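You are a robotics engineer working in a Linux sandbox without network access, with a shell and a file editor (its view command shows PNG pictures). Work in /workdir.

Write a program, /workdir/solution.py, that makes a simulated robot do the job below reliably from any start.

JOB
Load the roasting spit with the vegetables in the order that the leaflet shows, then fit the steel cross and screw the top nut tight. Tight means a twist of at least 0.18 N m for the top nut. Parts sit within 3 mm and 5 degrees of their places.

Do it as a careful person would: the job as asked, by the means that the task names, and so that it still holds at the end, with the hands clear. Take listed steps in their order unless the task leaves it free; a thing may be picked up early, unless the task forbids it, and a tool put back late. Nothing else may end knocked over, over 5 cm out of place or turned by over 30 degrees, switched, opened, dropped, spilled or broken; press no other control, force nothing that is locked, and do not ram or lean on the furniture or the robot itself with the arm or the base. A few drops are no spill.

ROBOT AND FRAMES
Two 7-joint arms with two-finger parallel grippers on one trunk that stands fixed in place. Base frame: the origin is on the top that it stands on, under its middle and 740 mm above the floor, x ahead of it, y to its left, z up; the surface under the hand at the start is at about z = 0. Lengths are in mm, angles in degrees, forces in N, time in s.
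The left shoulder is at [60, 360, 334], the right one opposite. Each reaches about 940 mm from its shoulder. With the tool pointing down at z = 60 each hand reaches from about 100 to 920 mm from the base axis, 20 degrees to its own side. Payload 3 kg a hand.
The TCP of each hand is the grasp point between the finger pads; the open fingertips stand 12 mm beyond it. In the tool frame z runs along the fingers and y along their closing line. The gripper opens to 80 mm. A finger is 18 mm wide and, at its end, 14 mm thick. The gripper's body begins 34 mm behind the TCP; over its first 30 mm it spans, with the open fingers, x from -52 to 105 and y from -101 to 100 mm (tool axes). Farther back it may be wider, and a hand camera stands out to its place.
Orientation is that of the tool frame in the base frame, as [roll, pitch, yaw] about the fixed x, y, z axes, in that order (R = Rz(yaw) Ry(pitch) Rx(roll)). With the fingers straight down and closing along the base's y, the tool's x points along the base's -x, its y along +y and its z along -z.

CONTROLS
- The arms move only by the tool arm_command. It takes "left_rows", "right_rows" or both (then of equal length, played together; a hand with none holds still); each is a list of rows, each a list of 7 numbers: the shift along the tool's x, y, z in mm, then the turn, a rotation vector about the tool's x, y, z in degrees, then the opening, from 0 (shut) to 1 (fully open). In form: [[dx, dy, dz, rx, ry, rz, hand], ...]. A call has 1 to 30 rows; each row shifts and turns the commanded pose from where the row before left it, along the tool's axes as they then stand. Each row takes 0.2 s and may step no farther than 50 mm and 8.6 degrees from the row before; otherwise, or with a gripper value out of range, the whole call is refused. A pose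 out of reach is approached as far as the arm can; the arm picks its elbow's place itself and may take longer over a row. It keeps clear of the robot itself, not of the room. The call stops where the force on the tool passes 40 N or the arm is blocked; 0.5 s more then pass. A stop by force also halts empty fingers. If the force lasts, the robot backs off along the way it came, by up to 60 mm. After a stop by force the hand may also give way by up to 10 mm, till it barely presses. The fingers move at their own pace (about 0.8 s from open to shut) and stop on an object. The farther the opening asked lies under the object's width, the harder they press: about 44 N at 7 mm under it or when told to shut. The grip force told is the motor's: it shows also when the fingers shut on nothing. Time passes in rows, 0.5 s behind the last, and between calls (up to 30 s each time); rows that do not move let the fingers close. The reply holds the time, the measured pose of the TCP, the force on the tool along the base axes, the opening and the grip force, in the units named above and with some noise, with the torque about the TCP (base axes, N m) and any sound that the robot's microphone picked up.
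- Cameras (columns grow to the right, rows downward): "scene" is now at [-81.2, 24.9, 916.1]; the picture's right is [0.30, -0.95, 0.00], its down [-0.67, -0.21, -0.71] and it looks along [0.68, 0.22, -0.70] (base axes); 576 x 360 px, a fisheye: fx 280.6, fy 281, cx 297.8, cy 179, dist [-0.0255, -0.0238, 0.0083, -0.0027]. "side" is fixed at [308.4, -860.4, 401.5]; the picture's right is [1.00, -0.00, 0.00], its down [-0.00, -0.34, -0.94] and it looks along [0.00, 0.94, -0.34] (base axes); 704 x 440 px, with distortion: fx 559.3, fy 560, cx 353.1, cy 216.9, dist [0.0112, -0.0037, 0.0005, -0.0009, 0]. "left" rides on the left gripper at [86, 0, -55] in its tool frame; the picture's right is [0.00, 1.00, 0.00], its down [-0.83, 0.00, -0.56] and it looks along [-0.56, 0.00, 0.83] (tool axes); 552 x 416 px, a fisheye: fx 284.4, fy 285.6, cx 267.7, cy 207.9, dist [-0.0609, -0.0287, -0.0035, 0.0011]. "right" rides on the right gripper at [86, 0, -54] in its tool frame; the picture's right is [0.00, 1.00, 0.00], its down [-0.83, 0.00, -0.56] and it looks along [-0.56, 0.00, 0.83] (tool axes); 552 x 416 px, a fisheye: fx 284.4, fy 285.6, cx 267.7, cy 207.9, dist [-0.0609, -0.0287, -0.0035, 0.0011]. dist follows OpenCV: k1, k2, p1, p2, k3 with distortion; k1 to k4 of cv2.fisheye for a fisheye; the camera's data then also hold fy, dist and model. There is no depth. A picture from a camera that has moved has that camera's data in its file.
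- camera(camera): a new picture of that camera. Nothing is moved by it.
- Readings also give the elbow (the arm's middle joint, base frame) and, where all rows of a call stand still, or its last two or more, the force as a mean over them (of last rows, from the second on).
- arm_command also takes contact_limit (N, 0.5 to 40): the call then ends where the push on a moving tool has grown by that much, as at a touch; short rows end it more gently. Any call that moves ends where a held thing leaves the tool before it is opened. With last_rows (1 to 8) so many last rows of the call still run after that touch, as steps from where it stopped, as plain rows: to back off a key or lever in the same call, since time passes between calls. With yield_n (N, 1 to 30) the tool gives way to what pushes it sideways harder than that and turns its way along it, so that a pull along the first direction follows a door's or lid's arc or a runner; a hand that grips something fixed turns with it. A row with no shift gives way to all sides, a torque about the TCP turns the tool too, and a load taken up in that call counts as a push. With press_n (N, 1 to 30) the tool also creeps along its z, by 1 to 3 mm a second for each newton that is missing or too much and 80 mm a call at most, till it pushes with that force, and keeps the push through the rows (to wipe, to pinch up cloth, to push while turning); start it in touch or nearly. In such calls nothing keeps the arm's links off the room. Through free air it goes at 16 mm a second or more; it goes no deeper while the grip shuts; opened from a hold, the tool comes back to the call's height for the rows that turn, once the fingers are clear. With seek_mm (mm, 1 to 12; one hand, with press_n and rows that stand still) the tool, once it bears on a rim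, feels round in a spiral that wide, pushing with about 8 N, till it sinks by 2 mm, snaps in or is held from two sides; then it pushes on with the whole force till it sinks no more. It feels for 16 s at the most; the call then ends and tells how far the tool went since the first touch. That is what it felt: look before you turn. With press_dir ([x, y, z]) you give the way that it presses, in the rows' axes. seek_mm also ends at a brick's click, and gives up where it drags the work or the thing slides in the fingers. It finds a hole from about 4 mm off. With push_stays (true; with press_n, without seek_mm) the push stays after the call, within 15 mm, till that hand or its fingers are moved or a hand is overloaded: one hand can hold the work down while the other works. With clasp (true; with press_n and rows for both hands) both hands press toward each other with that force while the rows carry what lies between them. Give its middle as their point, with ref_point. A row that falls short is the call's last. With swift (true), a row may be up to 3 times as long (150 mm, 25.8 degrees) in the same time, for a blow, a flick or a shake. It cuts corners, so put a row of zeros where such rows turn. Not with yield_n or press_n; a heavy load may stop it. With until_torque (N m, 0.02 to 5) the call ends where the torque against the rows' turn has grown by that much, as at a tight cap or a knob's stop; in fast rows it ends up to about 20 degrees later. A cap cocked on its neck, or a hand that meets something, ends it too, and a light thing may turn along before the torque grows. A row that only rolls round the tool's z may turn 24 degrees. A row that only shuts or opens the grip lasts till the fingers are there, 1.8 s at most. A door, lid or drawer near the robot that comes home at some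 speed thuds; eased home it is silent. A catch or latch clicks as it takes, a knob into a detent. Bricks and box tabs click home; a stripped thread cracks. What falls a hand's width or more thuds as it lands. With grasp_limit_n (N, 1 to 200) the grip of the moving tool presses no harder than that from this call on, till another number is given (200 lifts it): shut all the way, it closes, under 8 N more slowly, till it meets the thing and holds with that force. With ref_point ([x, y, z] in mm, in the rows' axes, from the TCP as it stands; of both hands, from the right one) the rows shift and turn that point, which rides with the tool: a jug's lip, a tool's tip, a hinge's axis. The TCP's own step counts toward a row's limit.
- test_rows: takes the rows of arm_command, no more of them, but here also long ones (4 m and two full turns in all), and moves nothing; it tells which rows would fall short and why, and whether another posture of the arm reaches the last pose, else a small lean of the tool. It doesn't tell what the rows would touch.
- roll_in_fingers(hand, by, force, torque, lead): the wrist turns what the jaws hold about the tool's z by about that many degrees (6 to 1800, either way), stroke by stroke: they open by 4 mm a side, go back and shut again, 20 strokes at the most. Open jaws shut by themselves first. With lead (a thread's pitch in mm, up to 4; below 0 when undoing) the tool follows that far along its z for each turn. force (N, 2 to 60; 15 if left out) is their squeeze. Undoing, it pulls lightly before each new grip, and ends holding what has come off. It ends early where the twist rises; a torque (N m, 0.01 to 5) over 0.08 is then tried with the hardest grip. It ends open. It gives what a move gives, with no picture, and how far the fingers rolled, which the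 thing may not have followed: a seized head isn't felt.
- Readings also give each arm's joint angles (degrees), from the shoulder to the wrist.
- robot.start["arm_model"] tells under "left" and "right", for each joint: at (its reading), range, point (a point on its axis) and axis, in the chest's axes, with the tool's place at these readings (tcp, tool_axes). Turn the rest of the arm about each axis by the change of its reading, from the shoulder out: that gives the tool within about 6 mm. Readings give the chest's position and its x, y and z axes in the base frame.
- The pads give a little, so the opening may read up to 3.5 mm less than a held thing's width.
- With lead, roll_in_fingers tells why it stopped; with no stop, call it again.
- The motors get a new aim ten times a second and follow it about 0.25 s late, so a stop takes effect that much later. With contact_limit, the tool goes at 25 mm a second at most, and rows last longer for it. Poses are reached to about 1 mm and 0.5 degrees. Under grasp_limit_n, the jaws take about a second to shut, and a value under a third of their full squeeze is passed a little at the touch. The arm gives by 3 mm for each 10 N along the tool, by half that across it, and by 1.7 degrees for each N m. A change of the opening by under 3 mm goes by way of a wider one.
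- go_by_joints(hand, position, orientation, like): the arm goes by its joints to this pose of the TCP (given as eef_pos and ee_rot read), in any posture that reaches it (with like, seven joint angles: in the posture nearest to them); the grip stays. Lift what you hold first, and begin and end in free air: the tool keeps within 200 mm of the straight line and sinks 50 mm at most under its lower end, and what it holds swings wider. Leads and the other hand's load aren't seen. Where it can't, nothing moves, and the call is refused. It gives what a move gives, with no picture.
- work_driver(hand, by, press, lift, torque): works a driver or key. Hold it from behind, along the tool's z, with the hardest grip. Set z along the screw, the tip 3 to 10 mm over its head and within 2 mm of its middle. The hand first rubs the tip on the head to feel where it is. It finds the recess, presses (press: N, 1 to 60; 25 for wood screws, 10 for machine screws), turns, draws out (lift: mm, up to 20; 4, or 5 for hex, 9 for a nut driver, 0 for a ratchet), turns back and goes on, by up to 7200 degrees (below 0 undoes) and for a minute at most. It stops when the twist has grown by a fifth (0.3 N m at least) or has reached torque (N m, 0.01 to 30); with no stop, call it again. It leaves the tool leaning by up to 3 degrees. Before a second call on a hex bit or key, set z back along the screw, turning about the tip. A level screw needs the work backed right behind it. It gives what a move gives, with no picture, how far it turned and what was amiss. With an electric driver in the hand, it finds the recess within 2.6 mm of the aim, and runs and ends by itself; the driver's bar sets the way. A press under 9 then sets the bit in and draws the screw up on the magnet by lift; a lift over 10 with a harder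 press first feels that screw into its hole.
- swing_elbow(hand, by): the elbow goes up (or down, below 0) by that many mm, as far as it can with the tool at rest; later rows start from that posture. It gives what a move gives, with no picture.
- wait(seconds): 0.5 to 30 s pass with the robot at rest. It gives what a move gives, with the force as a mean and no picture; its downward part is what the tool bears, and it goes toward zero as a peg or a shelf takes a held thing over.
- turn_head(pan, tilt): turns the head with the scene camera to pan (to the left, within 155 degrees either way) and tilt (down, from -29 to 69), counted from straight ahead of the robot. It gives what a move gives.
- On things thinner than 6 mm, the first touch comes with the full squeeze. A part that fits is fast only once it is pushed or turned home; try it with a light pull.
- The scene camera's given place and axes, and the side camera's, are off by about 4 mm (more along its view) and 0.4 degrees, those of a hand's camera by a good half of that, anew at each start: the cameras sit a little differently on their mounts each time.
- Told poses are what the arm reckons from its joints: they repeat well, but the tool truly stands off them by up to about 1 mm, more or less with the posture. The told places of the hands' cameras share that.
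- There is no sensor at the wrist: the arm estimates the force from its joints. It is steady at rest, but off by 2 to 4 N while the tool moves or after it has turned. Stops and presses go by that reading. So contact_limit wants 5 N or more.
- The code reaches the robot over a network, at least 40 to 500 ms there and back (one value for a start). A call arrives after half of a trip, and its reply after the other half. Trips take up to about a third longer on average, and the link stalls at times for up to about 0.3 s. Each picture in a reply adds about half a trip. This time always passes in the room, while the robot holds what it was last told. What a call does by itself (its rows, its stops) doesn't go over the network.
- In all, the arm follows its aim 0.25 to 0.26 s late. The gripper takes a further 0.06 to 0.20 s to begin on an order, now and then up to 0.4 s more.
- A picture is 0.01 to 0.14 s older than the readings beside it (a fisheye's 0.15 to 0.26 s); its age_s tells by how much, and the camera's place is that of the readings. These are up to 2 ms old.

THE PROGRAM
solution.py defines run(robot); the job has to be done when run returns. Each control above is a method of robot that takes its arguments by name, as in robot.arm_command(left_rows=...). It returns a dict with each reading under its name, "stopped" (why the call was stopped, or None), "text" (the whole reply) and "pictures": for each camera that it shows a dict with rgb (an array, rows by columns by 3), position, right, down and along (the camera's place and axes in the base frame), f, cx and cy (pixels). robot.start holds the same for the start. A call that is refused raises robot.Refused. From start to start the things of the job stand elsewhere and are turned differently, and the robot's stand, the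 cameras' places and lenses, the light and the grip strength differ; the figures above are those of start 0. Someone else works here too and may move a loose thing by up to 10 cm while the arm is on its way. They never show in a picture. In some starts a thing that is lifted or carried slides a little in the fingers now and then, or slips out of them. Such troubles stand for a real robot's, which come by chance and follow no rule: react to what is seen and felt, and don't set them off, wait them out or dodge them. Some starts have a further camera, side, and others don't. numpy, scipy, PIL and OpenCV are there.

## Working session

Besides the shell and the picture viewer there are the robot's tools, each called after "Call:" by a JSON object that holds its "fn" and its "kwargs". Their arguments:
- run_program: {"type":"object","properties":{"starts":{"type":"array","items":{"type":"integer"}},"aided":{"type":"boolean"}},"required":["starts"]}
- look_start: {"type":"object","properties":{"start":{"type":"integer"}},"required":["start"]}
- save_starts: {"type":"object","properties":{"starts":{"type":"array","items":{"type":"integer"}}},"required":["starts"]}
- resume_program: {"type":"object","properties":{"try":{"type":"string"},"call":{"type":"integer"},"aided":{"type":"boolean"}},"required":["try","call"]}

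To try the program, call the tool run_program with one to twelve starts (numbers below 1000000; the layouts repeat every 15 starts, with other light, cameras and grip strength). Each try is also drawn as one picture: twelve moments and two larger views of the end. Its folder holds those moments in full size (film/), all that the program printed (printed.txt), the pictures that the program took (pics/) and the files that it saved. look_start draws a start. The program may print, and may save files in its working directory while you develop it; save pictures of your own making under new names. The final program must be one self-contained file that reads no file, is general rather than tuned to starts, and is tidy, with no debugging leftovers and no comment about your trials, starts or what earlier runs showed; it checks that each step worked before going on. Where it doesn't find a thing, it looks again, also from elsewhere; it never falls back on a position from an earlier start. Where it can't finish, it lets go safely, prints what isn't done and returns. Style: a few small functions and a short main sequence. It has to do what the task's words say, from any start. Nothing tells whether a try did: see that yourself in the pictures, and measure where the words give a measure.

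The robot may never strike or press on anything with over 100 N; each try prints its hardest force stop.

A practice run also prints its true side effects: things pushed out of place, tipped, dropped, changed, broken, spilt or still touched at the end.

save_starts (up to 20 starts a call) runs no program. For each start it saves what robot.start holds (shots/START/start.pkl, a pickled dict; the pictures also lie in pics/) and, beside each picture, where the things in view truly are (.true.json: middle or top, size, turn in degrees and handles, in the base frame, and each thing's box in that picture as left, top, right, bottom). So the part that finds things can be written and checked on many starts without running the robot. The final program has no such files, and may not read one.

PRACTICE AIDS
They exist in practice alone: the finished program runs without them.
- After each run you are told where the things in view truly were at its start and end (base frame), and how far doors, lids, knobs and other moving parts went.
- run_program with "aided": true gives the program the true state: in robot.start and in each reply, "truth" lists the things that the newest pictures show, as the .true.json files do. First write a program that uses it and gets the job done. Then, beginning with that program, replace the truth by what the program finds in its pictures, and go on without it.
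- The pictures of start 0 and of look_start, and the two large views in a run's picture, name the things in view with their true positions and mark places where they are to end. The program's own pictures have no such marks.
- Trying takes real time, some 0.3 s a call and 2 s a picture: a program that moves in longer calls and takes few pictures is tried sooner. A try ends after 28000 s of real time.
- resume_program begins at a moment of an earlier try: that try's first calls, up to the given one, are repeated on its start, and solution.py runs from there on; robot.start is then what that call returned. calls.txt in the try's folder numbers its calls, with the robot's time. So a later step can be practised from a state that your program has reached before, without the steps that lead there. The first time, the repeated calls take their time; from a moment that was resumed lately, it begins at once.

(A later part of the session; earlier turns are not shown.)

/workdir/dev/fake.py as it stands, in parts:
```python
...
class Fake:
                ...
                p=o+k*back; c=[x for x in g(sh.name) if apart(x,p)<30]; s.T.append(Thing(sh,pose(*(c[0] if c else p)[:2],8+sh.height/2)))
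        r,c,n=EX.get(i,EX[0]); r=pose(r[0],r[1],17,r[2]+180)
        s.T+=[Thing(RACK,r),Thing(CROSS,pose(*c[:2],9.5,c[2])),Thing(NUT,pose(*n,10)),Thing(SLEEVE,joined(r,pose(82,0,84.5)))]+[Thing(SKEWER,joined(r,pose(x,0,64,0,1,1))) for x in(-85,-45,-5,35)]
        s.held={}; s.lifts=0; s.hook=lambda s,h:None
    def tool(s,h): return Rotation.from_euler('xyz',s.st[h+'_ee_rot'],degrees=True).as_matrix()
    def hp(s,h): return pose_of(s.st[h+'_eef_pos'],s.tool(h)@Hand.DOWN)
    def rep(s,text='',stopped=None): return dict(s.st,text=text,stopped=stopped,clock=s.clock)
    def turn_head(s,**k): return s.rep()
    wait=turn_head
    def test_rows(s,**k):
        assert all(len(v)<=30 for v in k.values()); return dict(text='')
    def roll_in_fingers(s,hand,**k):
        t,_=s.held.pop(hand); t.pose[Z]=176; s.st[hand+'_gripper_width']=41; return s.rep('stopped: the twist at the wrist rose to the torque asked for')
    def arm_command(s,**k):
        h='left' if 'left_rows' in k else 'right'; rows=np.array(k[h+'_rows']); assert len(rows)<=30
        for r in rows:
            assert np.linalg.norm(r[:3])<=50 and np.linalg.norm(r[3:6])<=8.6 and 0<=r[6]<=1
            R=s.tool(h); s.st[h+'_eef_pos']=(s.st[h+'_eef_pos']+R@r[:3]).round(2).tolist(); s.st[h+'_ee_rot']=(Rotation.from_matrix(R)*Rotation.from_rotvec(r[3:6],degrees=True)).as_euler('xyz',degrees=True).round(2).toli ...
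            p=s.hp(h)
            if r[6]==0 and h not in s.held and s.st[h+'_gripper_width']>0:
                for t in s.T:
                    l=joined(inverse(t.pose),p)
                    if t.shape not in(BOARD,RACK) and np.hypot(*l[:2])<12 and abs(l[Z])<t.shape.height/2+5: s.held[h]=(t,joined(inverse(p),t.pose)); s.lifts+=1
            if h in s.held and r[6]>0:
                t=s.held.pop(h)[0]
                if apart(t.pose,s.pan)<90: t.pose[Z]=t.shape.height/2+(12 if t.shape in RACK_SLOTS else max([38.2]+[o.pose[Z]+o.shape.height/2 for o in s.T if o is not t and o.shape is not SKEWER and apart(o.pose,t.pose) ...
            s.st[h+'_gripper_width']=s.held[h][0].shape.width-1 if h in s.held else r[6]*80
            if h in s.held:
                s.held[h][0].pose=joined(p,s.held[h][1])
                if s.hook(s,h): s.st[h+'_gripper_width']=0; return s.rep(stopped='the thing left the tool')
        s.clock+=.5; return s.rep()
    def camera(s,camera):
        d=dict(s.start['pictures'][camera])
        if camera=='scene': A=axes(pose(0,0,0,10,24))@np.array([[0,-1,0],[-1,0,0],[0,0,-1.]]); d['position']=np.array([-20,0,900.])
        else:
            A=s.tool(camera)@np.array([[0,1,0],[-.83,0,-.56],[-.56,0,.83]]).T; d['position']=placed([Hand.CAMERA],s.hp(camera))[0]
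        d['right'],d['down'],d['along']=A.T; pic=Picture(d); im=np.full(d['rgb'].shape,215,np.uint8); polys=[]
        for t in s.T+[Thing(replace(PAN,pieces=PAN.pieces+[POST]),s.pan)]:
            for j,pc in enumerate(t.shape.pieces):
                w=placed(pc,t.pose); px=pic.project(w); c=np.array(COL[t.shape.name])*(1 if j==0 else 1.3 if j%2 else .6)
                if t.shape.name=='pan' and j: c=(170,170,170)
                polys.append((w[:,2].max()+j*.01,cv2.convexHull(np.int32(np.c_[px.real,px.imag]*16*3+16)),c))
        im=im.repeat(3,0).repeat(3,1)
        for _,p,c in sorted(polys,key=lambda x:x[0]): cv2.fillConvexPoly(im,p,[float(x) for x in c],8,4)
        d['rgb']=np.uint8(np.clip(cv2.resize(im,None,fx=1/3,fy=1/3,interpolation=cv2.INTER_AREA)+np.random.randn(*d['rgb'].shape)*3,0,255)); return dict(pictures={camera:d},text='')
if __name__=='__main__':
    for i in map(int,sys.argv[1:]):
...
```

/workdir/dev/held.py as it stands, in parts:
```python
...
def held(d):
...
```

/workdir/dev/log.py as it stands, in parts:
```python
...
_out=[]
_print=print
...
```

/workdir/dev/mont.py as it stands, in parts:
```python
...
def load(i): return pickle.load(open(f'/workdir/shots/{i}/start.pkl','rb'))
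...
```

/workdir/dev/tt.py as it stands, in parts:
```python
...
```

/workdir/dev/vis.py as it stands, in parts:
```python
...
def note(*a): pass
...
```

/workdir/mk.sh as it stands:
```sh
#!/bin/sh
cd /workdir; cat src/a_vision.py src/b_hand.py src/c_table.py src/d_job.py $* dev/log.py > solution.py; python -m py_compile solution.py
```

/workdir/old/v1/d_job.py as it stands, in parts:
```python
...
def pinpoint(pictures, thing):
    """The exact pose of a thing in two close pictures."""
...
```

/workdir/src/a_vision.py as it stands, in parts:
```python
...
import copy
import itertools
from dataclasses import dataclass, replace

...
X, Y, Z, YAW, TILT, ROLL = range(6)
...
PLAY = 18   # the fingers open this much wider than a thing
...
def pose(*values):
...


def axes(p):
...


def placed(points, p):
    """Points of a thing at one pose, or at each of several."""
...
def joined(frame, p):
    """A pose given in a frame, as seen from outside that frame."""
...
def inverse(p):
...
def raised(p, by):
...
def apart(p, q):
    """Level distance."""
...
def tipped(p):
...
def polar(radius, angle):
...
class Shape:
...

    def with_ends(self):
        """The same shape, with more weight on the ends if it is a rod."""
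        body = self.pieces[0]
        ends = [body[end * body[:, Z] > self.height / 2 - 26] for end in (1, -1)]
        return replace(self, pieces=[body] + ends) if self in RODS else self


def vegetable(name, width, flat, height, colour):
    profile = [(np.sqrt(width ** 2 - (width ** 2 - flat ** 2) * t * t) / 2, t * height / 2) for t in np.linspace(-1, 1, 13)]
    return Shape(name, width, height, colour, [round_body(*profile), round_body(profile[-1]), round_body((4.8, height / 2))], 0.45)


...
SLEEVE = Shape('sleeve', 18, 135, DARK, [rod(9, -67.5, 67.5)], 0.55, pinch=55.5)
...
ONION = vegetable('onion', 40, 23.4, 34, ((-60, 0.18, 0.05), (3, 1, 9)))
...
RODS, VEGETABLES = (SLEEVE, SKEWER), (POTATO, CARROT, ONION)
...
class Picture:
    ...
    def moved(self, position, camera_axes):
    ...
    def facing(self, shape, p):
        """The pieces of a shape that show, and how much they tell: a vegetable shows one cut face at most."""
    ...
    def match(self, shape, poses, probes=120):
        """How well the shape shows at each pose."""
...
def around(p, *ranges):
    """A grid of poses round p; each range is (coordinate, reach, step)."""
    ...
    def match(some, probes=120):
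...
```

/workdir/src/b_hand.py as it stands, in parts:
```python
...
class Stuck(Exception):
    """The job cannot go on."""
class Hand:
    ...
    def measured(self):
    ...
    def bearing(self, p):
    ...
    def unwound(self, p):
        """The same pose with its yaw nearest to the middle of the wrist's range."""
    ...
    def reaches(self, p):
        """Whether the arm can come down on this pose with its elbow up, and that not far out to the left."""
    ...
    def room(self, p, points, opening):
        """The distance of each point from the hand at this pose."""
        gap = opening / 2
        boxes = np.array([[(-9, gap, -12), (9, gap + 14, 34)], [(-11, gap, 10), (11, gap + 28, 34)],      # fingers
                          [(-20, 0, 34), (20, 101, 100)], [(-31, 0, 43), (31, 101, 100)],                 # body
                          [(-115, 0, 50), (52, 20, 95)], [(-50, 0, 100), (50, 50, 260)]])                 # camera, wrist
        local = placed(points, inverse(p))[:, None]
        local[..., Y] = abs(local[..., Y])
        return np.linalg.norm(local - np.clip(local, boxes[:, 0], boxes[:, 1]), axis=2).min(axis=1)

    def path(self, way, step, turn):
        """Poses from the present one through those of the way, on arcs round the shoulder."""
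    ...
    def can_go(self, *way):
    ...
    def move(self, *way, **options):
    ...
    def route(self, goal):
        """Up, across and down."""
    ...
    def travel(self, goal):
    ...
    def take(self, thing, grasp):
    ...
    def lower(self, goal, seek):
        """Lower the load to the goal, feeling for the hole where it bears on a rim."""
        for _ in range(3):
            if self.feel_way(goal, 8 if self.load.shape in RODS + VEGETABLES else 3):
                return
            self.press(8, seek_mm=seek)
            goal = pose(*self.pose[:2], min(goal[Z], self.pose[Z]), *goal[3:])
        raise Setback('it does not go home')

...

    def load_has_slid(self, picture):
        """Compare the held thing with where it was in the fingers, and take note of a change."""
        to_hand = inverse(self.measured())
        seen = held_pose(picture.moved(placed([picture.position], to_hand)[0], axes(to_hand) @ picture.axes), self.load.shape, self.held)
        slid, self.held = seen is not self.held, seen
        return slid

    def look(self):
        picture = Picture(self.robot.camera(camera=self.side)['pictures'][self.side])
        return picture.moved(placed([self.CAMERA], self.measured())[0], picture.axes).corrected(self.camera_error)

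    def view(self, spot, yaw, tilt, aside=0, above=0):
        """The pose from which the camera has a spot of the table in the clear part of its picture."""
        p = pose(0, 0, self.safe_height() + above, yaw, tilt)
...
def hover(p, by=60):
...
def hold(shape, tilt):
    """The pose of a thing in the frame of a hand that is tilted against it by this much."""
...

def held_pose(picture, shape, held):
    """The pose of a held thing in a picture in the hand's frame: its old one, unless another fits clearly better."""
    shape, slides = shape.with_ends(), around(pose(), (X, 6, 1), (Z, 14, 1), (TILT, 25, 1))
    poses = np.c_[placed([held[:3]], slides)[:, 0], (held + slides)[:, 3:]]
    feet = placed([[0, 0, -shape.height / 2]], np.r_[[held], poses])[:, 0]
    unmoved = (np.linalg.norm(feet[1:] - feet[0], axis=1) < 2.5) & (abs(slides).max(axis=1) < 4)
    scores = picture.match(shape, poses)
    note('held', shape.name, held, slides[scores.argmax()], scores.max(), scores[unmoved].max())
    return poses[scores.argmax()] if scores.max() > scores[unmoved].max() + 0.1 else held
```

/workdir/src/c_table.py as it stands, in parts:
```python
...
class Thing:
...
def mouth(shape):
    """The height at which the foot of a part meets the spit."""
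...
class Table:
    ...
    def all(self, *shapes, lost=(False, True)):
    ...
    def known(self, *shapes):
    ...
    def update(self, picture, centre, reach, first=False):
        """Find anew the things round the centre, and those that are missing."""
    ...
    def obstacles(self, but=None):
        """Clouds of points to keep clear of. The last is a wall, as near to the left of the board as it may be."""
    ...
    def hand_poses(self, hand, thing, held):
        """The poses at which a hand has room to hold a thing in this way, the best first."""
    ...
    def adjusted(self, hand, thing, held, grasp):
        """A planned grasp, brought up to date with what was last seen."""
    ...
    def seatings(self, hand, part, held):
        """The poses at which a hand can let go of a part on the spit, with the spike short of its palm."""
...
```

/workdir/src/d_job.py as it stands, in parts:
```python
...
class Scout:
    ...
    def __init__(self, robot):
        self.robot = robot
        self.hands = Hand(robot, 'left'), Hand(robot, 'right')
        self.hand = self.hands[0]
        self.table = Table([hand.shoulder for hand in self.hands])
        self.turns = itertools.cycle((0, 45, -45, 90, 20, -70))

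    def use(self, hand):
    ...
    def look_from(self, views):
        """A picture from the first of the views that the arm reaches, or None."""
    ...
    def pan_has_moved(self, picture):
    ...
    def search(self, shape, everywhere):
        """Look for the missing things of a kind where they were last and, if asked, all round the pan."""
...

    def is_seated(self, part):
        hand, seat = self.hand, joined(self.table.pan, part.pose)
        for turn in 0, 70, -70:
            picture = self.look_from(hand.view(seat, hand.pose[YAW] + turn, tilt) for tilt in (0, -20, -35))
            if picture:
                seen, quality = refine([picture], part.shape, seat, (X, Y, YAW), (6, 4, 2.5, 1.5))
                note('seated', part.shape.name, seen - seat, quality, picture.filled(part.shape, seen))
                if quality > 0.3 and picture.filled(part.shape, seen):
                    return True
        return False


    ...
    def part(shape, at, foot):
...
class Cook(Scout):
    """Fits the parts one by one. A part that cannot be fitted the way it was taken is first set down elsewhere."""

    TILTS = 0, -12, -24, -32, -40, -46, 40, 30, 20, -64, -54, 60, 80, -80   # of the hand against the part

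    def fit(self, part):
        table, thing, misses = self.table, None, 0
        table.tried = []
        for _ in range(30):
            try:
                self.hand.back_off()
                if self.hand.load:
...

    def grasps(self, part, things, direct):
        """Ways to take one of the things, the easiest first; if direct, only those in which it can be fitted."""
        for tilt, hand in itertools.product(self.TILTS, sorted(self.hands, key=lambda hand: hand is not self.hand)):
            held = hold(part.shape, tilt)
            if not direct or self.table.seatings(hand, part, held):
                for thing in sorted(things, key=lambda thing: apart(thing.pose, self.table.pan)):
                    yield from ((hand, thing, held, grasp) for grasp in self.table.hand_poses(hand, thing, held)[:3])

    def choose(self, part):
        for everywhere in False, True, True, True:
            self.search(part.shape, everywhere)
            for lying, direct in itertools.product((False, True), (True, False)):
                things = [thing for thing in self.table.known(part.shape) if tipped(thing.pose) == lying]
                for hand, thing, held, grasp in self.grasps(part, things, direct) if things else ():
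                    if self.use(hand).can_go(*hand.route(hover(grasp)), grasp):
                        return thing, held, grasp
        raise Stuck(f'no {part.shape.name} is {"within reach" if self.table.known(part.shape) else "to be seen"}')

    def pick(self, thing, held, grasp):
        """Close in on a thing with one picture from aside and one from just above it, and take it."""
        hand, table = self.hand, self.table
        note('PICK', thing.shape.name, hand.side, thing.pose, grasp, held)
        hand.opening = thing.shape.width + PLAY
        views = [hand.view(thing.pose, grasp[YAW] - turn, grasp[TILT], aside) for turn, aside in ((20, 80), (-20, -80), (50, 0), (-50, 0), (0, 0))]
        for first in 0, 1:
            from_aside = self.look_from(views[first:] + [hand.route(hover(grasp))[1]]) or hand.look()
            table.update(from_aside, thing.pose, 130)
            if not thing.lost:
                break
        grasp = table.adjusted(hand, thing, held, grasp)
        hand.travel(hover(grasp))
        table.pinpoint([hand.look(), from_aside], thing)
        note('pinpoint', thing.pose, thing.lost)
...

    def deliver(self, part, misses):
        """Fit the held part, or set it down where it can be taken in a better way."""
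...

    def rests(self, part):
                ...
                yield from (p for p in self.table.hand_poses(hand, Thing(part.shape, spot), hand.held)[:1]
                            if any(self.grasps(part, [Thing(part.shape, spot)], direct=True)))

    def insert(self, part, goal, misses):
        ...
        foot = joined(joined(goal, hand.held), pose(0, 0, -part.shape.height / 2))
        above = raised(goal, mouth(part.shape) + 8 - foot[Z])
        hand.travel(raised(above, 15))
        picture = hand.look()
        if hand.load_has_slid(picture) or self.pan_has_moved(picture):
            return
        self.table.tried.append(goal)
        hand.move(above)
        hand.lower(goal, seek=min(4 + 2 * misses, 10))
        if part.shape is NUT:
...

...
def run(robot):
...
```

View /workdir/v/a.png

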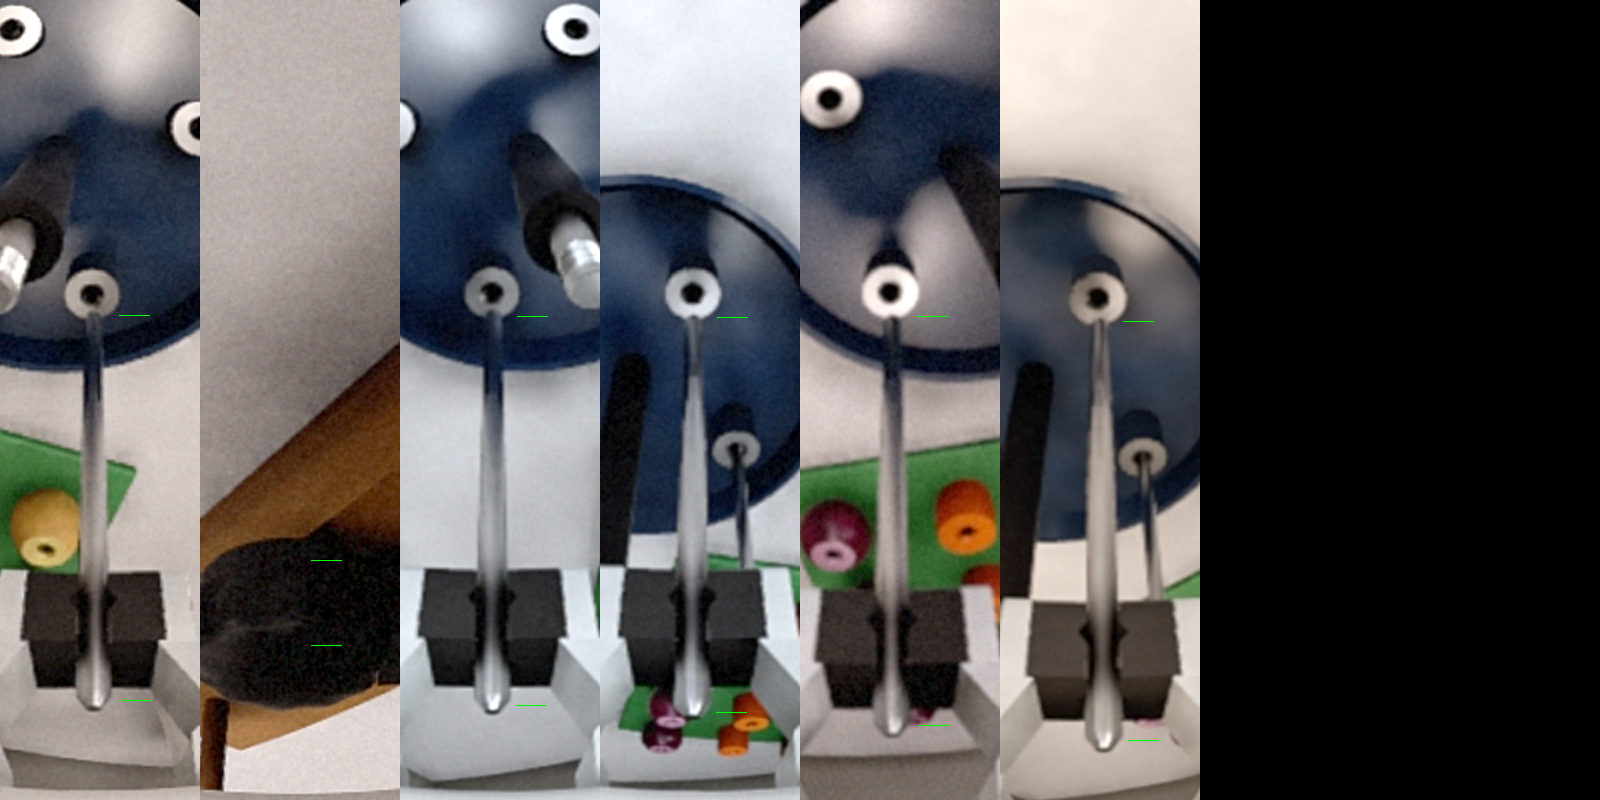

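```bash
cd /workdir && python - <<'E'
p='src/a_vision.py'; s=open(p).read()
a=s.index('\n    def with_ends('); b=s.index('\n\ndef vegetable(')
s=s[:a]+s[b:]
open(p,'w').write(s)
p='src/b_hand.py'; s=open(p).read()
s=s[:s.index('\n\ndef held_pose')]
a=s.index('    def load_has_slid('); b=s.index('    def look(self)')
s=s[:a]+'''    def load_has_slid(self, picture):
        """Whether the load shows clearly better elsewhere in the fingers than where it was; takes note of that."""
        to_hand, slides = inverse(self.measured()), around(pose(), (X, 8, 1), (Z, 14, 1), (TILT, 25, 1))
        picture = picture.moved(placed([picture.position], to_hand)[0], axes(to_hand) @ picture.axes)
        poses = np.c_[placed([self.held[:3]], slides)[:, 0], (self.held + slides)[:, 3:]]
        scores = picture.match(self.load.shape, poses)
        slid = scores.max() > scores[(abs(slides) < pose(3, 1, 3, 1, 5, 1)).all(axis=1)].max() + 0.1
        note('held', self.load.shape.name, self.held, slides[scores.argmax()], scores.max(), slid)
        if slid:
            self.held = poses[scores.argmax()]
        return slid

'''+s[b:]
s=s.replace("8 if self.load.shape in RODS + VEGETABLES else 3","18 if self.load.shape in RODS + VEGETABLES else 3")
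open(p,'w').write(s)
p='src/d_job.py'; s=open(p).read()
a=s.index('    def pick('); b=s.index('    def deliver(')
s=s[:a]+'''    def pick(self, thing, held, grasp):
        """Close in on a thing with pictures from aside and one from just above it, and take it."""
        hand, table = self.hand, self.table
        note('PICK', thing.shape.name, hand.side, thing.pose, grasp, held)
        hand.opening = thing.shape.width + PLAY
        pictures = self.inspect(thing, grasp)
        grasp = table.adjusted(hand, thing, held, grasp)
        hand.travel(hover(grasp))
        thing.pinpoint([hand.look()] + pictures)
        note('pinpoint', thing.pose, thing.lost)
        table.tried.append(grasp)
        hand.take(thing, table.adjusted(hand, thing, held, grasp))

'''+s[b:]
s=s.replace('''    def is_seated(''','''    def inspect(self, thing, grasp):
        """Find a thing anew from beside the grasp and, unless it stands there upright, from all round; gives the pictures."""
        hand, was_tipped = self.hand, tipped(thing.pose)
        views = [hand.view(thing.pose, grasp[YAW] - turn, grasp[TILT], aside) for turn, aside in ((20, 80), (-20, -80), (50, 0), (-50, 0), (0, 0))]
        pictures = [self.look_from(views + [hand.route(hover(grasp))[1]]) or hand.look()]
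        self.table.update(pictures[0], thing.pose, 130)
        if was_tipped or thing.lost or tipped(thing.pose):
            for side in hand.bearing(thing.pose) + np.array([0, 90, 180, -90]):
                picture = self.look_from(hand.view(thing.pose, side - turn, tilt, aside, above) for above in (-80, 0)
                                         for turn, tilt, aside in ((0, 15, 0), (60, 0, -140), (-60, 0, 140), (90, -25, -140), (-90, -25, 140)))
                pictures += [picture] if picture else []
                if picture and thing.lost:
                    self.table.update(picture, thing.pose, 130)
            thing.pinpoint(pictures)
            note('inspected', thing.pose, thing.lost, len(pictures))
        return pictures

    def is_seated(''')
s=s.replace('''        above = raised(goal, mouth(part.shape) + 8 - foot[Z])
        hand.travel(raised(above, 15))
        picture = hand.look()
        if hand.load_has_slid(picture) or self.pan_has_moved(picture):
            return
        self.table.tried.append(goal)
        hand.move(above)
''','''        hand.travel(raised(goal, mouth(part.shape) + 23 - foot[Z]))
        picture = hand.look()
        if part.shape not in RODS and hand.load_has_slid(picture) or self.pan_has_moved(picture):
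            return
        self.table.tried.append(goal)
''')
open(p,'w').write(s)

p='dev/fake.py'; s=open(p).read()
s=s.replace("    wait=turn_head\n","    wait=go_by_joints=turn_head\n")
s=s.replace("for j,pc in enumerate(t.shape.pieces):","for j,pc in enumerate(pic.facing(t.shape,t.pose)[0]):")
s=s.replace("polys.append((w[:,2].max()+j*.01,","polys.append(((t.pose[Z]+t.shape.height/2 if t.shape in VEGETABLES else w[:,2].max())+j*.01,")
s=s.replace("""            s.st[h+'_gripper_width']=s.held[h]""","""                elif abs(axes(t.pose)[2,2])>.9: t.pose=pose(*t.pose[:4])
            s.st[h+'_gripper_width']=s.held[h]""")
s=s[:s.index("if __name__")]+'''def slipper(when):
    rng=np.random.default_rng(int(os.environ.get('SEED',0)))
    def hook(s,h):
        t=s.held[h][0]
        if s.lifts in when and t.pose[Z]>(130 if t.shape in RODS else 60):
            s.held.pop(h); p=pose(*(t.pose[:2]+(np.array([-110,0]) if t.shape in RODS else polar(25,rng.uniform(0,360)))),t.shape.width/2+(0 if t.shape in RODS else 8),rng.uniform(-30,30) if t.shape in RODS else rng.uniform(0,360),0,52 if t.shape is ONION and rng.random()<.5 else 90)
            t.pose=p; _print('   drop',t.shape.name,p); return True
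    return hook
if __name__=='__main__':
    for i in map(int,sys.argv[1:]):
        f=Fake(i); t=time.time(); _out.clear()
        if os.environ.get('SLIP'): f.hook=slipper(eval(os.environ['SLIP']+','))
        try: run(f)
        finally: os.rename('log.txt',f'../log{i}.txt')
        _print('layout',i,'clock %.0f'%f.clock,'lifts',f.lifts,'cpu %.0f'%(time.time()-t))
'''
open(p,'w').write(s)
E
./mk.sh; export OMP_NUM_THREADS=1; (timeout 550 python dev/fake.py 0 2>&1 | tail -20) & timeout 550 python dev/fake.py 7 2>&1 | tail -20; wait
```

```text
Done: the spit is loaded and its nut is tight.
layout 0 clock 553 lifts 19 cpu 96
```

```bash
cd /tmp/fk; d=$(ls -td */ | head -2); for x in $d; do [ -f $x/log.txt ] && grep -v "^   " $x/log.txt | tail -8 && tail -5 $x/log.txt | cut -c1-200; done; grep -E "^(PICK|SET)" log0.txt | cut -c1-170
```

```text
load [ 0.1  0.  -5.1  0.  24.   0. ]
INSERT potato left [362.2 305.5 133.   28.  -24.    0. ] [ 0.1  0.  -5.1  0.  24.   0. ]
held potato [ 0.1  0.  -5.1  0.  24.   0. ] [0. 0. 0. 0. 0. 0.] 0.97813392143153 False
pan check [-0.  0.  0.  0.  0.  0.] 0.8550772896229129
seated potato [ 0.1  0.   0.  -0.8  0.   0. ] 0.9912919892868572 True
PICK onion left [325.9 642.   25.   -0.4   0.    0. ] [325.9 642.   30.   74.6   0.    0. ] [ 0.  0. -5.  0.  0.  0.]
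pinpoint [326.  642.   24.9  -0.5   0.    0. ] False
load [ 0.  0. -5.  0.  0.  0.]
   #485 557s/472 arm_ l  [325.93, 642.0, 69.93] [-180.0, 0.0, -105.45] F [0.0, 0.0, 0.0] Mz 0.0 w 58.0 0.1 q [-25, -31, 2, 152, 1, 58, -24] 
   #486 560s/472 arm_ l {'contact_limit': 9} [325.93, 642.0, 29.89] [-180.0, 0.0, -105.45] F [0.0, 0.0, 0.0] Mz 0.0 w 58.0 0.1 q [-25, -31, 2, 152, 1, 58, -24] 
   #487 561s/472 arm_ l  [325.93, 642.0, 29.89] [-180.0, 0.0, -105.45] F [0.0, 0.0, 0.0] Mz 0.0 w 39 0.1 q [-25, -31, 2, 152, 1, 58, -24] 
load [ 0.  0. -5.  0.  0.  0.]
   #488 562s/472 arm_ l  [325.93, 642.0, 224.99] [-180.0, 0.0, -105.45] F [0.0, 0.0, 0.0] Mz 0.0 w 39 0.1 q [-25, -31, 2, 152, 1, 58, -24] 
PICK sleeve right [ 409.5 -377.6  101.5   80.     0.     0.1] [ 409.6 -377.7  162.    50.    -0.     0.1] [  0.    0.  -60.5   0.    0.    0. ]
PICK skewer right [ 437.5 -213.6   81.    80.    -1.4   -0.3] [ 437.4 -212.2  141.    50.    -1.    -0.9] [  0.   0. -60.   0.   0.   0.]
PICK skewer right [ 431.5 -252.    81.    80.    -0.7   -0.9] [ 430.7 -251.2  141.    50.    -0.1   -1.1] [  0.   0. -60.   0.   0.   0.]
PICK skewer right [ 425.6 -291.4   81.    80.    -0.6   -1.6] [ 424.  -290.5  140.9   50.     0.3   -1.7] [  0.   0. -60.   0.   0.   0.]
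PICK skewer right [ 417.8 -330.9   81.    80.    -0.8   -1.1] [ 416.8 -329.9  141.    20.     0.6   -1.2] [  0.   0. -60.   0.   0.   0.]
PICK onion right [329.  168.2  25.   -0.3   0.    0. ] [329.  168.2  30.  119.7   0.    0. ] [ 0.  0. -5.  0.  0.  0.]
PICK potato right [190.2 220.   27.   -0.2   0.    0. ] [190.2 220.   32.  119.8   0.    0. ] [ 0.  0. -5.  0.  0.  0.]
PICK onion right [346.9 241.9  25.   -0.5   0.    0. ] [346.9 241.9  30.  104.5   0.    0. ] [ 0.  0. -5.  0.  0.  0.]
PICK potato right [207.8 293.9  27.   -0.6   0.    0. ] [207.8 293.9  32.  119.4   0.    0. ] [ 0.  0. -5.  0.  0.  0.]
PICK carrot right [259.  194.3  22.   -0.5   0.    0. ] [259.  194.3  27.   89.5   0.    0. ] [ 0.  0. -5.  0.  0.  0.]
PICK carrot right [277.9 267.9  22.   -0.4   0.    0. ] [277.9 267.9  27.   74.6   0.    0. ] [ 0.  0. -5.  0.  0.  0.]
PICK carrot right [307.1 337.9  22.   -0.6   0.    0. ] [307.1 337.9  27.  119.4   0.    0. ] [ 0.  0. -5.  0.  0.  0.]
PICK carrot left [324.1 407.3  22.   -0.5   0.    0. ] [325.1 407.   26.9 -15.5 -12.    0. ] [-0.  0. -5.  0. 12.  0.]
PICK potato right [238.2 365.1  27.   -0.7   0.    0. ] [238.2 365.1  32.   44.3   0.    0. ] [ 0.  0. -5.  0.  0.  0.]
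PICK onion right [376.  312.2  25.   -0.4   0.    0. ] [376.  312.2  30.   89.6   0.    0. ] [ 0.  0. -5.  0.  0.  0.]
PICK potato left [253.4 428.7  27.   -0.7   0.    0. ] [256.1 428.7  31.2  -0.7 -32.    0. ] [-0.  0. -5.  0. 32.  0.]
PICK onion left [394.9 386.   25.   -0.8   0.    0. ] [394.9 386.   30.   29.2   0.    0. ] [ 0.  0. -5.  0.  0.  0.]
PICK cross left [ 250.  -200.1    9.5   10.     0.2   -0.1] [ 250.  -200.    19.    10.     0.2   -0.1] [ 0.   0.  -9.5  0.   0.   0. ]
PICK nut left [ 233.2 -334.9   10.    -0.3    0.     0. ] [ 233.2 -334.9   18.  -150.3    0.     0. ] [ 0.  0. -8.  0.  0.  0.]
```

```bash
cd /workdir && python - <<'E'
p='src/d_job.py'; s=open(p).read()
a=s.index('        for tilt, hand in itertools.product(self.TILTS'); b=s.index('    def choose(')
s=s[:a]+'''        def effort(pair):
            return abs(apart(pair[1].pose, pair[0].shoulder) - 450) + 100 * (pair[0] is not self.hand)

        fits_so = functools.cache(lambda hand, tilt: self.table.seatings(hand, part, hold(part.shape, tilt)))
        for tilt, (hand, thing) in itertools.product(self.TILTS, sorted(itertools.product(self.hands, things), key=effort)):
            if not direct or fits_so(hand, tilt):
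                held = hold(part.shape, tilt)
                yield from ((hand, thing, held, grasp) for grasp in self.table.hand_poses(hand, thing, held)[:3])

'''+s[b:]
open(p,'w').write(s)
p='src/a_vision.py'; s=open(p).read()
s=s.replace("import itertools\n","import functools\nimport itertools\n")
open(p,'w').write(s)
E
./mk.sh; cat > /tmp/prof.py <<'E'
import sys,cProfile,pstats,signal; sys.path.insert(0,'/workdir/dev')
from fake import *
def h(*a): raise KeyboardInterrupt
signal.signal(signal.SIGALRM,h); signal.alarm(200)
p=cProfile.Profile()
try: p.runcall(run,Fake(7))
except KeyboardInterrupt: pass
pstats.Stats(p).sort_stats('cumtime').print_stats(22)
E
OMP_NUM_THREADS=1 python /tmp/prof.py | cut -c1-150 | tail -27
```

```text
   List reduced from 435 to 22 due to restriction <22>

   ncalls  tottime  percall  cumtime  percall filename:lineno(function)
        1    0.000    0.000  199.997  199.997 /workdir/solution.py:1036(run)
        1    0.000    0.000  199.994  199.994 /workdir/solution.py:997(run)
        7    0.009    0.001  170.368   24.338 /workdir/solution.py:898(fit)
     1753    2.351    0.001  158.188    0.090 /workdir/solution.py:716(hand_poses)
        7    0.000    0.000  154.272   22.039 /workdir/solution.py:952(deliver)
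        8    0.000    0.000  151.604   18.951 /workdir/solution.py:417(first_in_reach)
        8    0.000    0.000  151.604   18.950 {built-in method builtins.next}
       14    0.000    0.000  151.604   10.829 /workdir/solution.py:418(<genexpr>)
        1    0.003    0.003  151.595  151.595 /workdir/solution.py:964(rests)
       66    0.019    0.000  146.184    2.215 /workdir/solution.py:918(grasps)
      761    0.003    0.000  141.113    0.185 {built-in method builtins.any}
       55    0.001    0.000  141.109    2.566 /workdir/solution.py:969(<genexpr>)
     1454    0.055    0.000  137.448    0.095 /workdir/solution.py:739(seatings)
     1447    0.008    0.000  136.938    0.095 /workdir/solution.py:923(<lambda>)
    32760    0.135    0.000   83.423    0.003 /workdir/solution.py:725(<genexpr>)
    21864   11.017    0.001   83.386    0.004 /workdir/solution.py:385(room)
   146616   36.589    0.000   36.589    0.000 {method 'reduce' of 'numpy.ufunc' objects}
   976921   28.378    0.000   33.188    0.000 /workdir/solution.py:28(axes)
       36    0.003    0.000   29.755    0.827 /workdir/solution.py:318(find)
        1    0.007    0.007   29.585   29.585 /workdir/solution.py:781(look_round)
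       40    0.017    0.000   29.486    0.737 /workdir/solution.py:301(fits)
   319569   10.018    0.000   29.414    0.000 /workdir/solution.py:32(placed)
```

```bash
cd /workdir && python - <<'E'
p='src/d_job.py'; s=open(p).read()
a=s.index('    def grasps('); b=s.index('    def pick(')
s=s[:a]+'''    def ways(self, part):
        """The pairs of hand and hold with which a part can be fitted, and the other pairs."""
        ways = [], []
        for tilt, hand in itertools.product(self.TILTS, self.hands):
            held = hold(part.shape, tilt)
            ways[not self.table.seatings(hand, part, held)].append((hand, held))
        return ways

    def grasps(self, ways, things):
        """Grasps of the things in these ways, the easiest first."""
        def effort(option):
            (hand, held), thing = option
            return 20 * abs(held[TILT]) + abs(apart(thing.pose, hand.shoulder) - 450) + 100 * (hand is not self.hand)

        for (hand, held), thing in sorted(itertools.product(ways, things), key=effort):
            yield from ((hand, thing, held, grasp) for grasp in self.table.hand_poses(hand, thing, held)[:3])

    def choose(self, part):
        for everywhere in False, True, True, True:
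            self.search(part.shape, everywhere)
            for over, ways in itertools.product((False, True), self.ways(part)):
                things = [thing for thing in self.table.known(part.shape) if tipped(thing.pose) == over]
                for hand, thing, held, grasp in self.grasps(ways, things):
                    if self.use(hand).can_go(*hand.route(hover(grasp)), grasp):
                        return thing, held, grasp
        raise Stuck(f'no {part.shape.name} is {"within reach" if self.table.known(part.shape) else "to be seen"}')

'''+s[b:]
s=s.replace('''        hand = self.hand
        for lean in''','''        hand, ways = self.hand, self.ways(part)[0]
        for lean in''').replace("any(self.grasps(part, [Thing(part.shape, spot)], direct=True))","any(self.grasps(ways, [Thing(part.shape, spot)]))")
s=s.replace("TILTS = 0, -12, -24, -32, -40, -46, 40, 30, 20, -64, -54, 60, 80, -80 ","TILTS = -80, -64, -54, -46, -40, -32, -24, -12, 0, 20, 30, 40, 60, 80 ")
open(p,'w').write(s)
p='src/a_vision.py'; s=open(p).read()
s=s.replace("import functools\n","")
open(p,'w').write(s)
p='src/b_hand.py'; s=open(p).read()
s=s.replace('''        local = placed(points, inverse(p))[:, None]
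        local[..., Y] = abs(local[..., Y])
        return np.linalg.norm(local - np.clip(local, boxes[:, 0], boxes[:, 1]), axis=2).min(axis=1)
''','''        local = axes(p).T @ (points - p[:3]).T
        local[Y] = abs(local[Y])
        return ((local - np.clip(local, boxes[:, 0, :, None], boxes[:, 1, :, None])) ** 2).sum(axis=1).min(axis=0) ** 0.5
''')
open(p,'w').write(s)
E
./mk.sh; export OMP_NUM_THREADS=1; (timeout 550 python dev/fake.py 8 6 2>&1 | tail -20) & timeout 550 python dev/fake.py 7 9 2>&1 | tail -20; wait; grep -E "^(PICK|SET|INSERT)" /tmp/fk/log7.txt | cut -c1-130 | sed 's/  */ /g'
```

```text
Done: the spit is loaded and its nut is tight.
layout 8 clock 681 lifts 22 cpu 124
Done: the spit is loaded and its nut is tight.
layout 6 clock 568 lifts 19 cpu 94
Done: the spit is loaded and its nut is tight.
layout 7 clock 682 lifts 22 cpu 147
Done: the spit is loaded and its nut is tight.
layout 9 clock 648 lifts 20 cpu 86
PICK sleeve right [434.2 -61.9 101.5 -87. -0. -0. ] [434.2 -61.9 162. 63. 0. 0.1] [ 0. 0. -60.5 0. 0. 0. 
INSERT sleeve right [318. 264.9 147. 88. -0. 0. ] [ 0.1 0. -60.5 0. 0. 0. ]
PICK skewer right [432.3 -14.7 81. -87. 0.9 1.3] [430.9 -13.9 141. 63. -0.1 -1.6] [ 0. 0. -60. 0. 0. 0.]
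INSERT skewer right [360.4 304.6 147.5 73. -0. 0. ] [ 0. 0. -60. 0. 0. 0.]
PICK skewer right [430.2 25.2 81. -87. 0.8 1.4] [428.7 26. 141. 78. -0.4 -1.6] [ 0. 0. -60. 0. 0. 0.]
INSERT skewer right [278.5 307.5 147.5 118. -0. 0. ] [ -0. 0. -60. 0. 0. 0.]
PICK skewer right [428.2 65.2 81. -87. 0.8 1.4] [426.7 66. 141. 78. -0.4 -1.6] [ 0. 0. -60. 0. 0. 0.]
INSERT skewer right [275.6 225.4 147.5 73. -0. 0. ] [ 0.1 0. -60. 0. 0. 0. ]
PICK skewer left [425.4 105.2 81. -87. 0.8 1. ] [424.3 106. 141. -12. 1.2 -0.5] [ 0. 0. -60. 0. 0. 0.]
INSERT skewer left [357.8 222.5 147.4 -32. -0. 0. ] [ -0.2 0. -59.9 0. 0. 0. ]
PICK onion left [297.1 712.7 25. -0.4 0. 0. ] [297.6 713.6 29.9 59.6 -12. 0. ] [-0. 0. -5. 0. 12. 0.]
INSERT onion left [361.4 305. 133. 28. -12. 0. ] [-0. 0. -5. 0. 12. 0.]
PICK potato left [157.3 664.7 27. -0.2 0. 0. ] [157.3 664.7 32. 74.8 0. 0. ] [ 0. 0. -5. 0. 0. 0.]
SET DOWN [458.1 305.1 24. 44.5 0. 0. ]
PICK potato right [458.1 305. 19. 44.5 -0. 0. ] [457. 305. 23.9 179.5 -12. -0. ] [-0. 0. -5. 0. 12. 0.]
INSERT potato right [278. 308.4 133. 118. -12. 0. ] [-0. 0. -5.1 0. 12. 0. ]
PICK onion left [326.1 642.1 25. -0.6 0. 0. ] [327.1 643.8 29.6 59.4 -24. 0. ] [-0. 0. -5. 0. 24. 0.]
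INSERT onion left [275.6 223.1 133. -92. -24. 0. ] [-0.2 0. -5.1 0. 24. 0. ]
PICK potato left [182.9 603.2 27. -0.5 0. 0. ] [183.4 604.1 31.9 59.5 -12. 0. ] [-0. 0. -5. 0. 12. 0.]
INSERT potato left [358.6 221.9 133. -32. -12. 0. ] [-0.2 0. -5. 0. 12. 0. ]
PICK carrot left [226.9 688.9 22. -0.8 0. 0. ] [226.9 689.9 26.9 89.2 -12. 0. ] [-0. 0. -5. 0. 12. 0.]
INSERT carrot left [361.4 305. 133. 28. -12. 0. ] [-0. 0. -5. 0. 12. 0.]
PICK carrot left [254.1 623.1 22. -0.8 0. 0. ] [254.1 623.1 27. 89.2 0. 0. ] [ 0. 0. -5. 0. 0. 0.]
SET DOWN [458.2 325.1 19. 44.4 0. 0. ]
PICK carrot right [458. 325. 14. 44.4 -0. 0. ] [457. 324.7 18.9 194.4 -12. -0. ] [-0. 0. -5. 0. 12. 0.]
INSERT carrot right [277.7 308.3 133. 133. -12. 0. ] [-0.1 0. -5. 0. 12. 0. ]
PICK carrot left [271.1 549.1 22. -0.5 0. 0. ] [272.2 550.9 26.6 59.5 -24. 0. ] [-0. 0. -5. 0. 24. 0.]
INSERT carrot left [275.6 223.3 133. -92. -24. 0. ] [-0.1 0. -5.1 0. 24. 0. ]
PICK carrot left [299.9 478.2 22. -0.2 0. 0. ] [300.8 478.7 26.9 29.8 -12. 0. ] [-0. 0. -5. 0. 12. 0.]
INSERT carrot left [358.5 222. 133. -32. -12. 0. ] [ 0. 0. -5. 0. 12. 0.]
PICK potato left [200.1 529.2 27. -0.2 0. 0. ] [201.1 530.9 31.6 59.8 -24. 0. ] [-0. 0. -5. 0. 24. 0.]
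INSERT potato left [362.3 305.5 133. 28. -24. 0. ] [-0. 0. -5.1 0. 24. 0. ]
PICK onion left [342.9 568. 25. -0.5 0. 0. ] [342.9 568. 30. 74.5 0. 0. ] [ 0. 0. -5. 0. 0. 0.]
SET DOWN [478. 305. 22. -30.5 -0. 0. ]
PICK onion right [478.1 305. 17. -30.5 0. 0. ] [477. 305. 21.9 179.5 -12. -0. ] [-0. 0. -5. 0. 12. 0.]
INSERT onion right [277.7 308.3 133. 133. -12. 0. ] [-0.1 0. -5. 0. 12. 0. ]
PICK potato left [228.9 459.3 27. -0.4 0. 0. ] [230.8 461.1 31.2 44.6 -32. 0. ] [-0. 0. -5. 0. 32. 0.]
INSERT potato left [ 274.8 222.7 133. -107. -32. 0. ] [-0.1 0. -5.1 0. 32. 0. ]
PICK onion left [370.9 498.2 25. -0.6 0. 0. ] [370.9 498.2 30. 44.4 0. 0. ] [ 0. 0. -5. 0. 0. 0.]
INSERT onion left [357.6 222.6 133. -47. -0. 0. ] [ 0. 0. -5. 0. 0. 0.]
PICK cross right [249.1 47. 9.5 -8. 0. -0.2] [249.1 47. 19. 82. -0.2 -0. ] [ 0. 0. -9.5 0. 0. 0. ]
INSERT cross right [318. 265. 166.5 88. -0. 0. ] [ 0. 0. -9.5 -0. 0. 0. ]
PICK nut right [252.1 -72.9 10. -0.4 0. 0. ] [252.1 -72.9 18. 74.6 0. 0. ] [ 0. 0. -8. 0. 0. 0.]
INSERT nut right [318. 265. 194. 88. -0. 0.] [ 0. 0. -8. 0. 0. 0.]
```

```bash
cd /workdir; export OMP_NUM_THREADS=1; (SLIP=6,8,12 timeout 570 python dev/fake.py 0 2>&1 | tail -30) & SLIP=1,3 SEED=2 timeout 570 python dev/fake.py 5 2>&1 | tail -30; wait; for i in 0 5; do grep -E "^(PICK|SET|inspected|PRINT)" /tmp/fk/log$i.txt | sed 's/  */ /g' | grep -vE "0\. 0\. -(5|60)\. 0\. 0\. 0\.|12\. 0\.\]"| cut -c1-130; done
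```

```text
   drop sleeve [ 328.3 -380.8    9.   -14.3    0.    90. ]
sleeve: it slipped out of the fingers
Stopped: no sleeve is within reach. Not fitted: sleeve, skewer, skewer, skewer, skewer, onion, potato, onion, potato, carrot, carrot, carrot, carrot, potato, onion, potato, onion, cross, nut
layout 5 clock 70 lifts 1 cpu 27
   drop onion [312.7 149.   28.   97.1   0.   52. ]
onion: it slipped out of the fingers
   drop potato [214.9 222.6  28.  292.8   0.   90. ]
potato: it slipped out of the fingers
   drop carrot [280.3 181.   23.8 218.4   0.   90. ]
carrot: it slipped out of the fingers
Stopped: no carrot is within reach. Not fitted: carrot, potato, onion, potato, onion, cross, nut
layout 0 clock 465 lifts 15 cpu 66
PICK sleeve right [ 409.5 -377.6 101.5 80. 0. 0.1] [ 409.6 -377.7 162. 50. -0. 0.1] [ 0. 0. -60.5 0. 0. 0. ]
PRINT onion: it slipped out of the fingers
PRINT potato: it slipped out of the fingers
PRINT carrot: it slipped out of the fingers
PRINT Stopped: no carrot is within reach. Not fitted: carrot, potato, onion, potato, onion, cross, nut
PICK sleeve right [ 438.2 -380.8 101.5 -87. -0. -0. ] [ 438.2 -380.9 162. 63. 0. 0. ] [ 0. 0. -60.5 0. 0. 0. ]
PRINT sleeve: it slipped out of the fingers
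PRINT Stopped: no sleeve is within reach. Not fitted: sleeve, skewer, skewer, skewer, skewer, onion, potato, onion, potato, carrot
```

```bash
cd /workdir; cat > /tmp/a.py <<'E'
import sys; sys.path.insert(0,'/workdir/dev')
from fake import *
import fake
f=Fake(5); c=Cook(f); c.table.pan=f.pan; c.table.loose=f.T
t=c.table.all(SLEEVE)[0]; t.pose=pose(328.3,-380.8,9,-14.3,0,90)
for tilt in c.TILTS:
  for hand in c.hands:
    held=hold(SLEEVE,tilt)
    for spin,flip in itertools.product(range(0,360,15),(0,180)):
        p=hand.unwound(joined(joined(t.pose,pose(0,0,0,spin,0,flip)),inverse(held)))
        if abs(p[ROLL])<12 and -53<p[TILT]<29: _=fake._print(tilt,hand.side,p,hand.reaches(p),[(i,round(hand.room(p,cl,36).min())) for i,cl in enumerate(c.table.obstacles(t)) if hand.room(p,cl,36).min()<5])
E
python /tmp/a.py; grep -E "^R |fit carrot" /tmp/fk/log5.txt | head -3;  grep -E "fit carrot" /tmp/fk/log0.txt | tail -3
```

```text
-80 left [ 315.3 -435.6   13.9   76.6   10.     0. ] False []
-80 left [ 341.3 -326.    13.9 -103.4   10.    -0. ] True [(21, 0), (24, 4), (25, 0)]
-80 right [ 315.3 -435.6   13.9   76.6   10.     0. ] False []
-80 right [ 341.3 -326.    13.9 -103.4   10.    -0. ] False [(21, 0), (24, 4), (25, 0)]
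-64 left [ 315.  -436.9   13.5   76.6   26.     0. ] False []
-64 left [ 341.6 -324.7   13.5 -103.4   26.    -0. ] True [(19, 1), (21, 0), (24, 0), (25, 0)]
-64 right [ 315.  -436.9   13.5   76.6   26.     0. ] False []
-64 right [ 341.6 -324.7   13.5 -103.4   26.    -0. ] False [(19, 1), (21, 0), (24, 0), (25, 0)]
40 left [ 314.6 -438.5   12.2 -103.4  -50.    -0. ] False []
40 left [ 342.  -323.1   12.2   76.6  -50.     0. ] True [(19, 0), (20, 0), (21, 0), (23, 0), (24, 0), (25, 1)]
40 right [ 314.6 -438.5   12.2 -103.4  -50.    -0. ] False []
40 right [ 342.  -323.1   12.2   76.6  -50.     0. ] True [(19, 0), (20, 0), (21, 0), (23, 0), (24, 0), (25, 1)]
60 left [ 314.9 -437.2   13.3 -103.4  -30.    -0. ] False []
60 left [ 341.7 -324.4   13.3   76.6  -30.     0. ] True [(19, 0), (21, 0), (24, 0), (25, 0)]
60 right [ 314.9 -437.2   13.3 -103.4  -30.    -0. ] False []
60 right [ 341.7 -324.4   13.3   76.6  -30.     0. ] True [(19, 0), (21, 0), (24, 0), (25, 0)]
80 left [ 315.3 -435.6   13.9 -103.4  -10.    -0. ] False []
80 left [ 341.3 -326.    13.9   76.6  -10.     0. ] True [(21, 0), (24, 4), (25, 0)]
80 right [ 315.3 -435.6   13.9 -103.4  -10.    -0. ] False []
80 right [ 341.3 -326.    13.9   76.6  -10.     0. ] False [(21, 0), (24, 4), (25, 0)]
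      fit carrot 1 [365.  318.9  22.   -0.6   0.    0. ] 0.95 True
      fit carrot 1 [359.1 389.3  22.   -0.6   0.    0. ] 0.95 True
      fit carrot 1 [360.  243.   22.   -0.5   0.    0. ] 0.94 True
      fit carrot 1 [325.  408.   23.8 -28.1   0.   90. ] 0.33 True
      fit carrot 2 [324.1 407.5  21.9  -0.4   0.    0. ] 0.97 True
      fit carrot 2 [324.1 407.5  21.9 -46.5   0.    0.1] 0.97 True
```

```bash
cd /workdir; grep -n -E "fit carrot|PRINT|PICK" /tmp/fk/log0.txt | sed -n '/carrot: it slipped/,$p' | cut -c1-140 | head -24
```

```text
546:PRINT carrot: it slipped out of the fingers
561:      fit carrot 1 [278.  267.9  22.   -0.4   0.    0. ] 0.87 True
562:      fit carrot 1 [306.9 337.9  22.   -0.4   0.    0. ] 0.95 True
563:      fit carrot 1 [324.  407.2  22.   -0.4   0.    0. ] 0.95 True
564:      fit carrot 1 [279.9 180.9  22.   -0.2   0.    0. ] 0.45 True
565:      fit carrot 1 [280.3 180.9  23.8  37.4   0.   90. ] 0.8 True
566:      fit carrot 1 [323.8 406.   23.8 -16.3   0.   90. ] 0.6 True
567:      fit carrot 1 [306.3 336.9  23.8 -27.2   0.   90. ] 0.53 True
568:      fit carrot 1 [278.5 267.7  23.8  15.4   0.   90. ] 0.54 True
577:PICK carrot right [278.  267.9  22.   -0.4   0.    0. ] [278.  267.9  27.   74.6   0.    0. ] [ 0.  0. -5.  0.  0.  0.]
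586:      fit carrot 1 [278.1 268.   22.   -0.4   0.    0. ] 0.95 True
587:      fit carrot 1 [307.1 337.9  22.   -0.6   0.    0. ] 0.98 True
588:      fit carrot 1 [282.3 182.7  22.    0.1   0.    0. ] 0.32 True
589:      fit carrot 1 [328.  385.6  22.   -0.    0.    0. ] 0.31 True
590:      fit carrot 1 [280.7 180.9  23.8 -54.2   0.   90. ] 0.5 True
591:      fit carrot 1 [307.8 336.8  23.8  25.4   0.   90. ] 0.55 True
592:      fit carrot 1 [279.1 267.2  23.8  46.1   0.   90. ] 0.45 True
593:      fit carrot 1 [289.6 358.   23.8  43.    0.   90. ] 0.33 True
594:      fit carrot 1 [328.  382.3  23.8 -87.    0.   90. ] 0.3 False
600:      fit carrot 2 [278.  267.9  21.9  -0.4   0.    0. ] 0.97 True
601:      fit carrot 2 [278.  268.   21.9 -42.5   0.    0.1] 0.97 True
624:PICK carrot right [307.1 337.9  22.   -0.6   0.    0. ] [307.1 337.9  27.  119.4   0.    0. ] [ 0.  0. -5.  0.  0.  0.]
632:      fit carrot 1 [307.  338.   22.   -0.7   0.    0. ] 0.96 True
633:      fit carrot 1 [324.2 407.3  22.   -0.3   0.    0. ] 0.97 True
```

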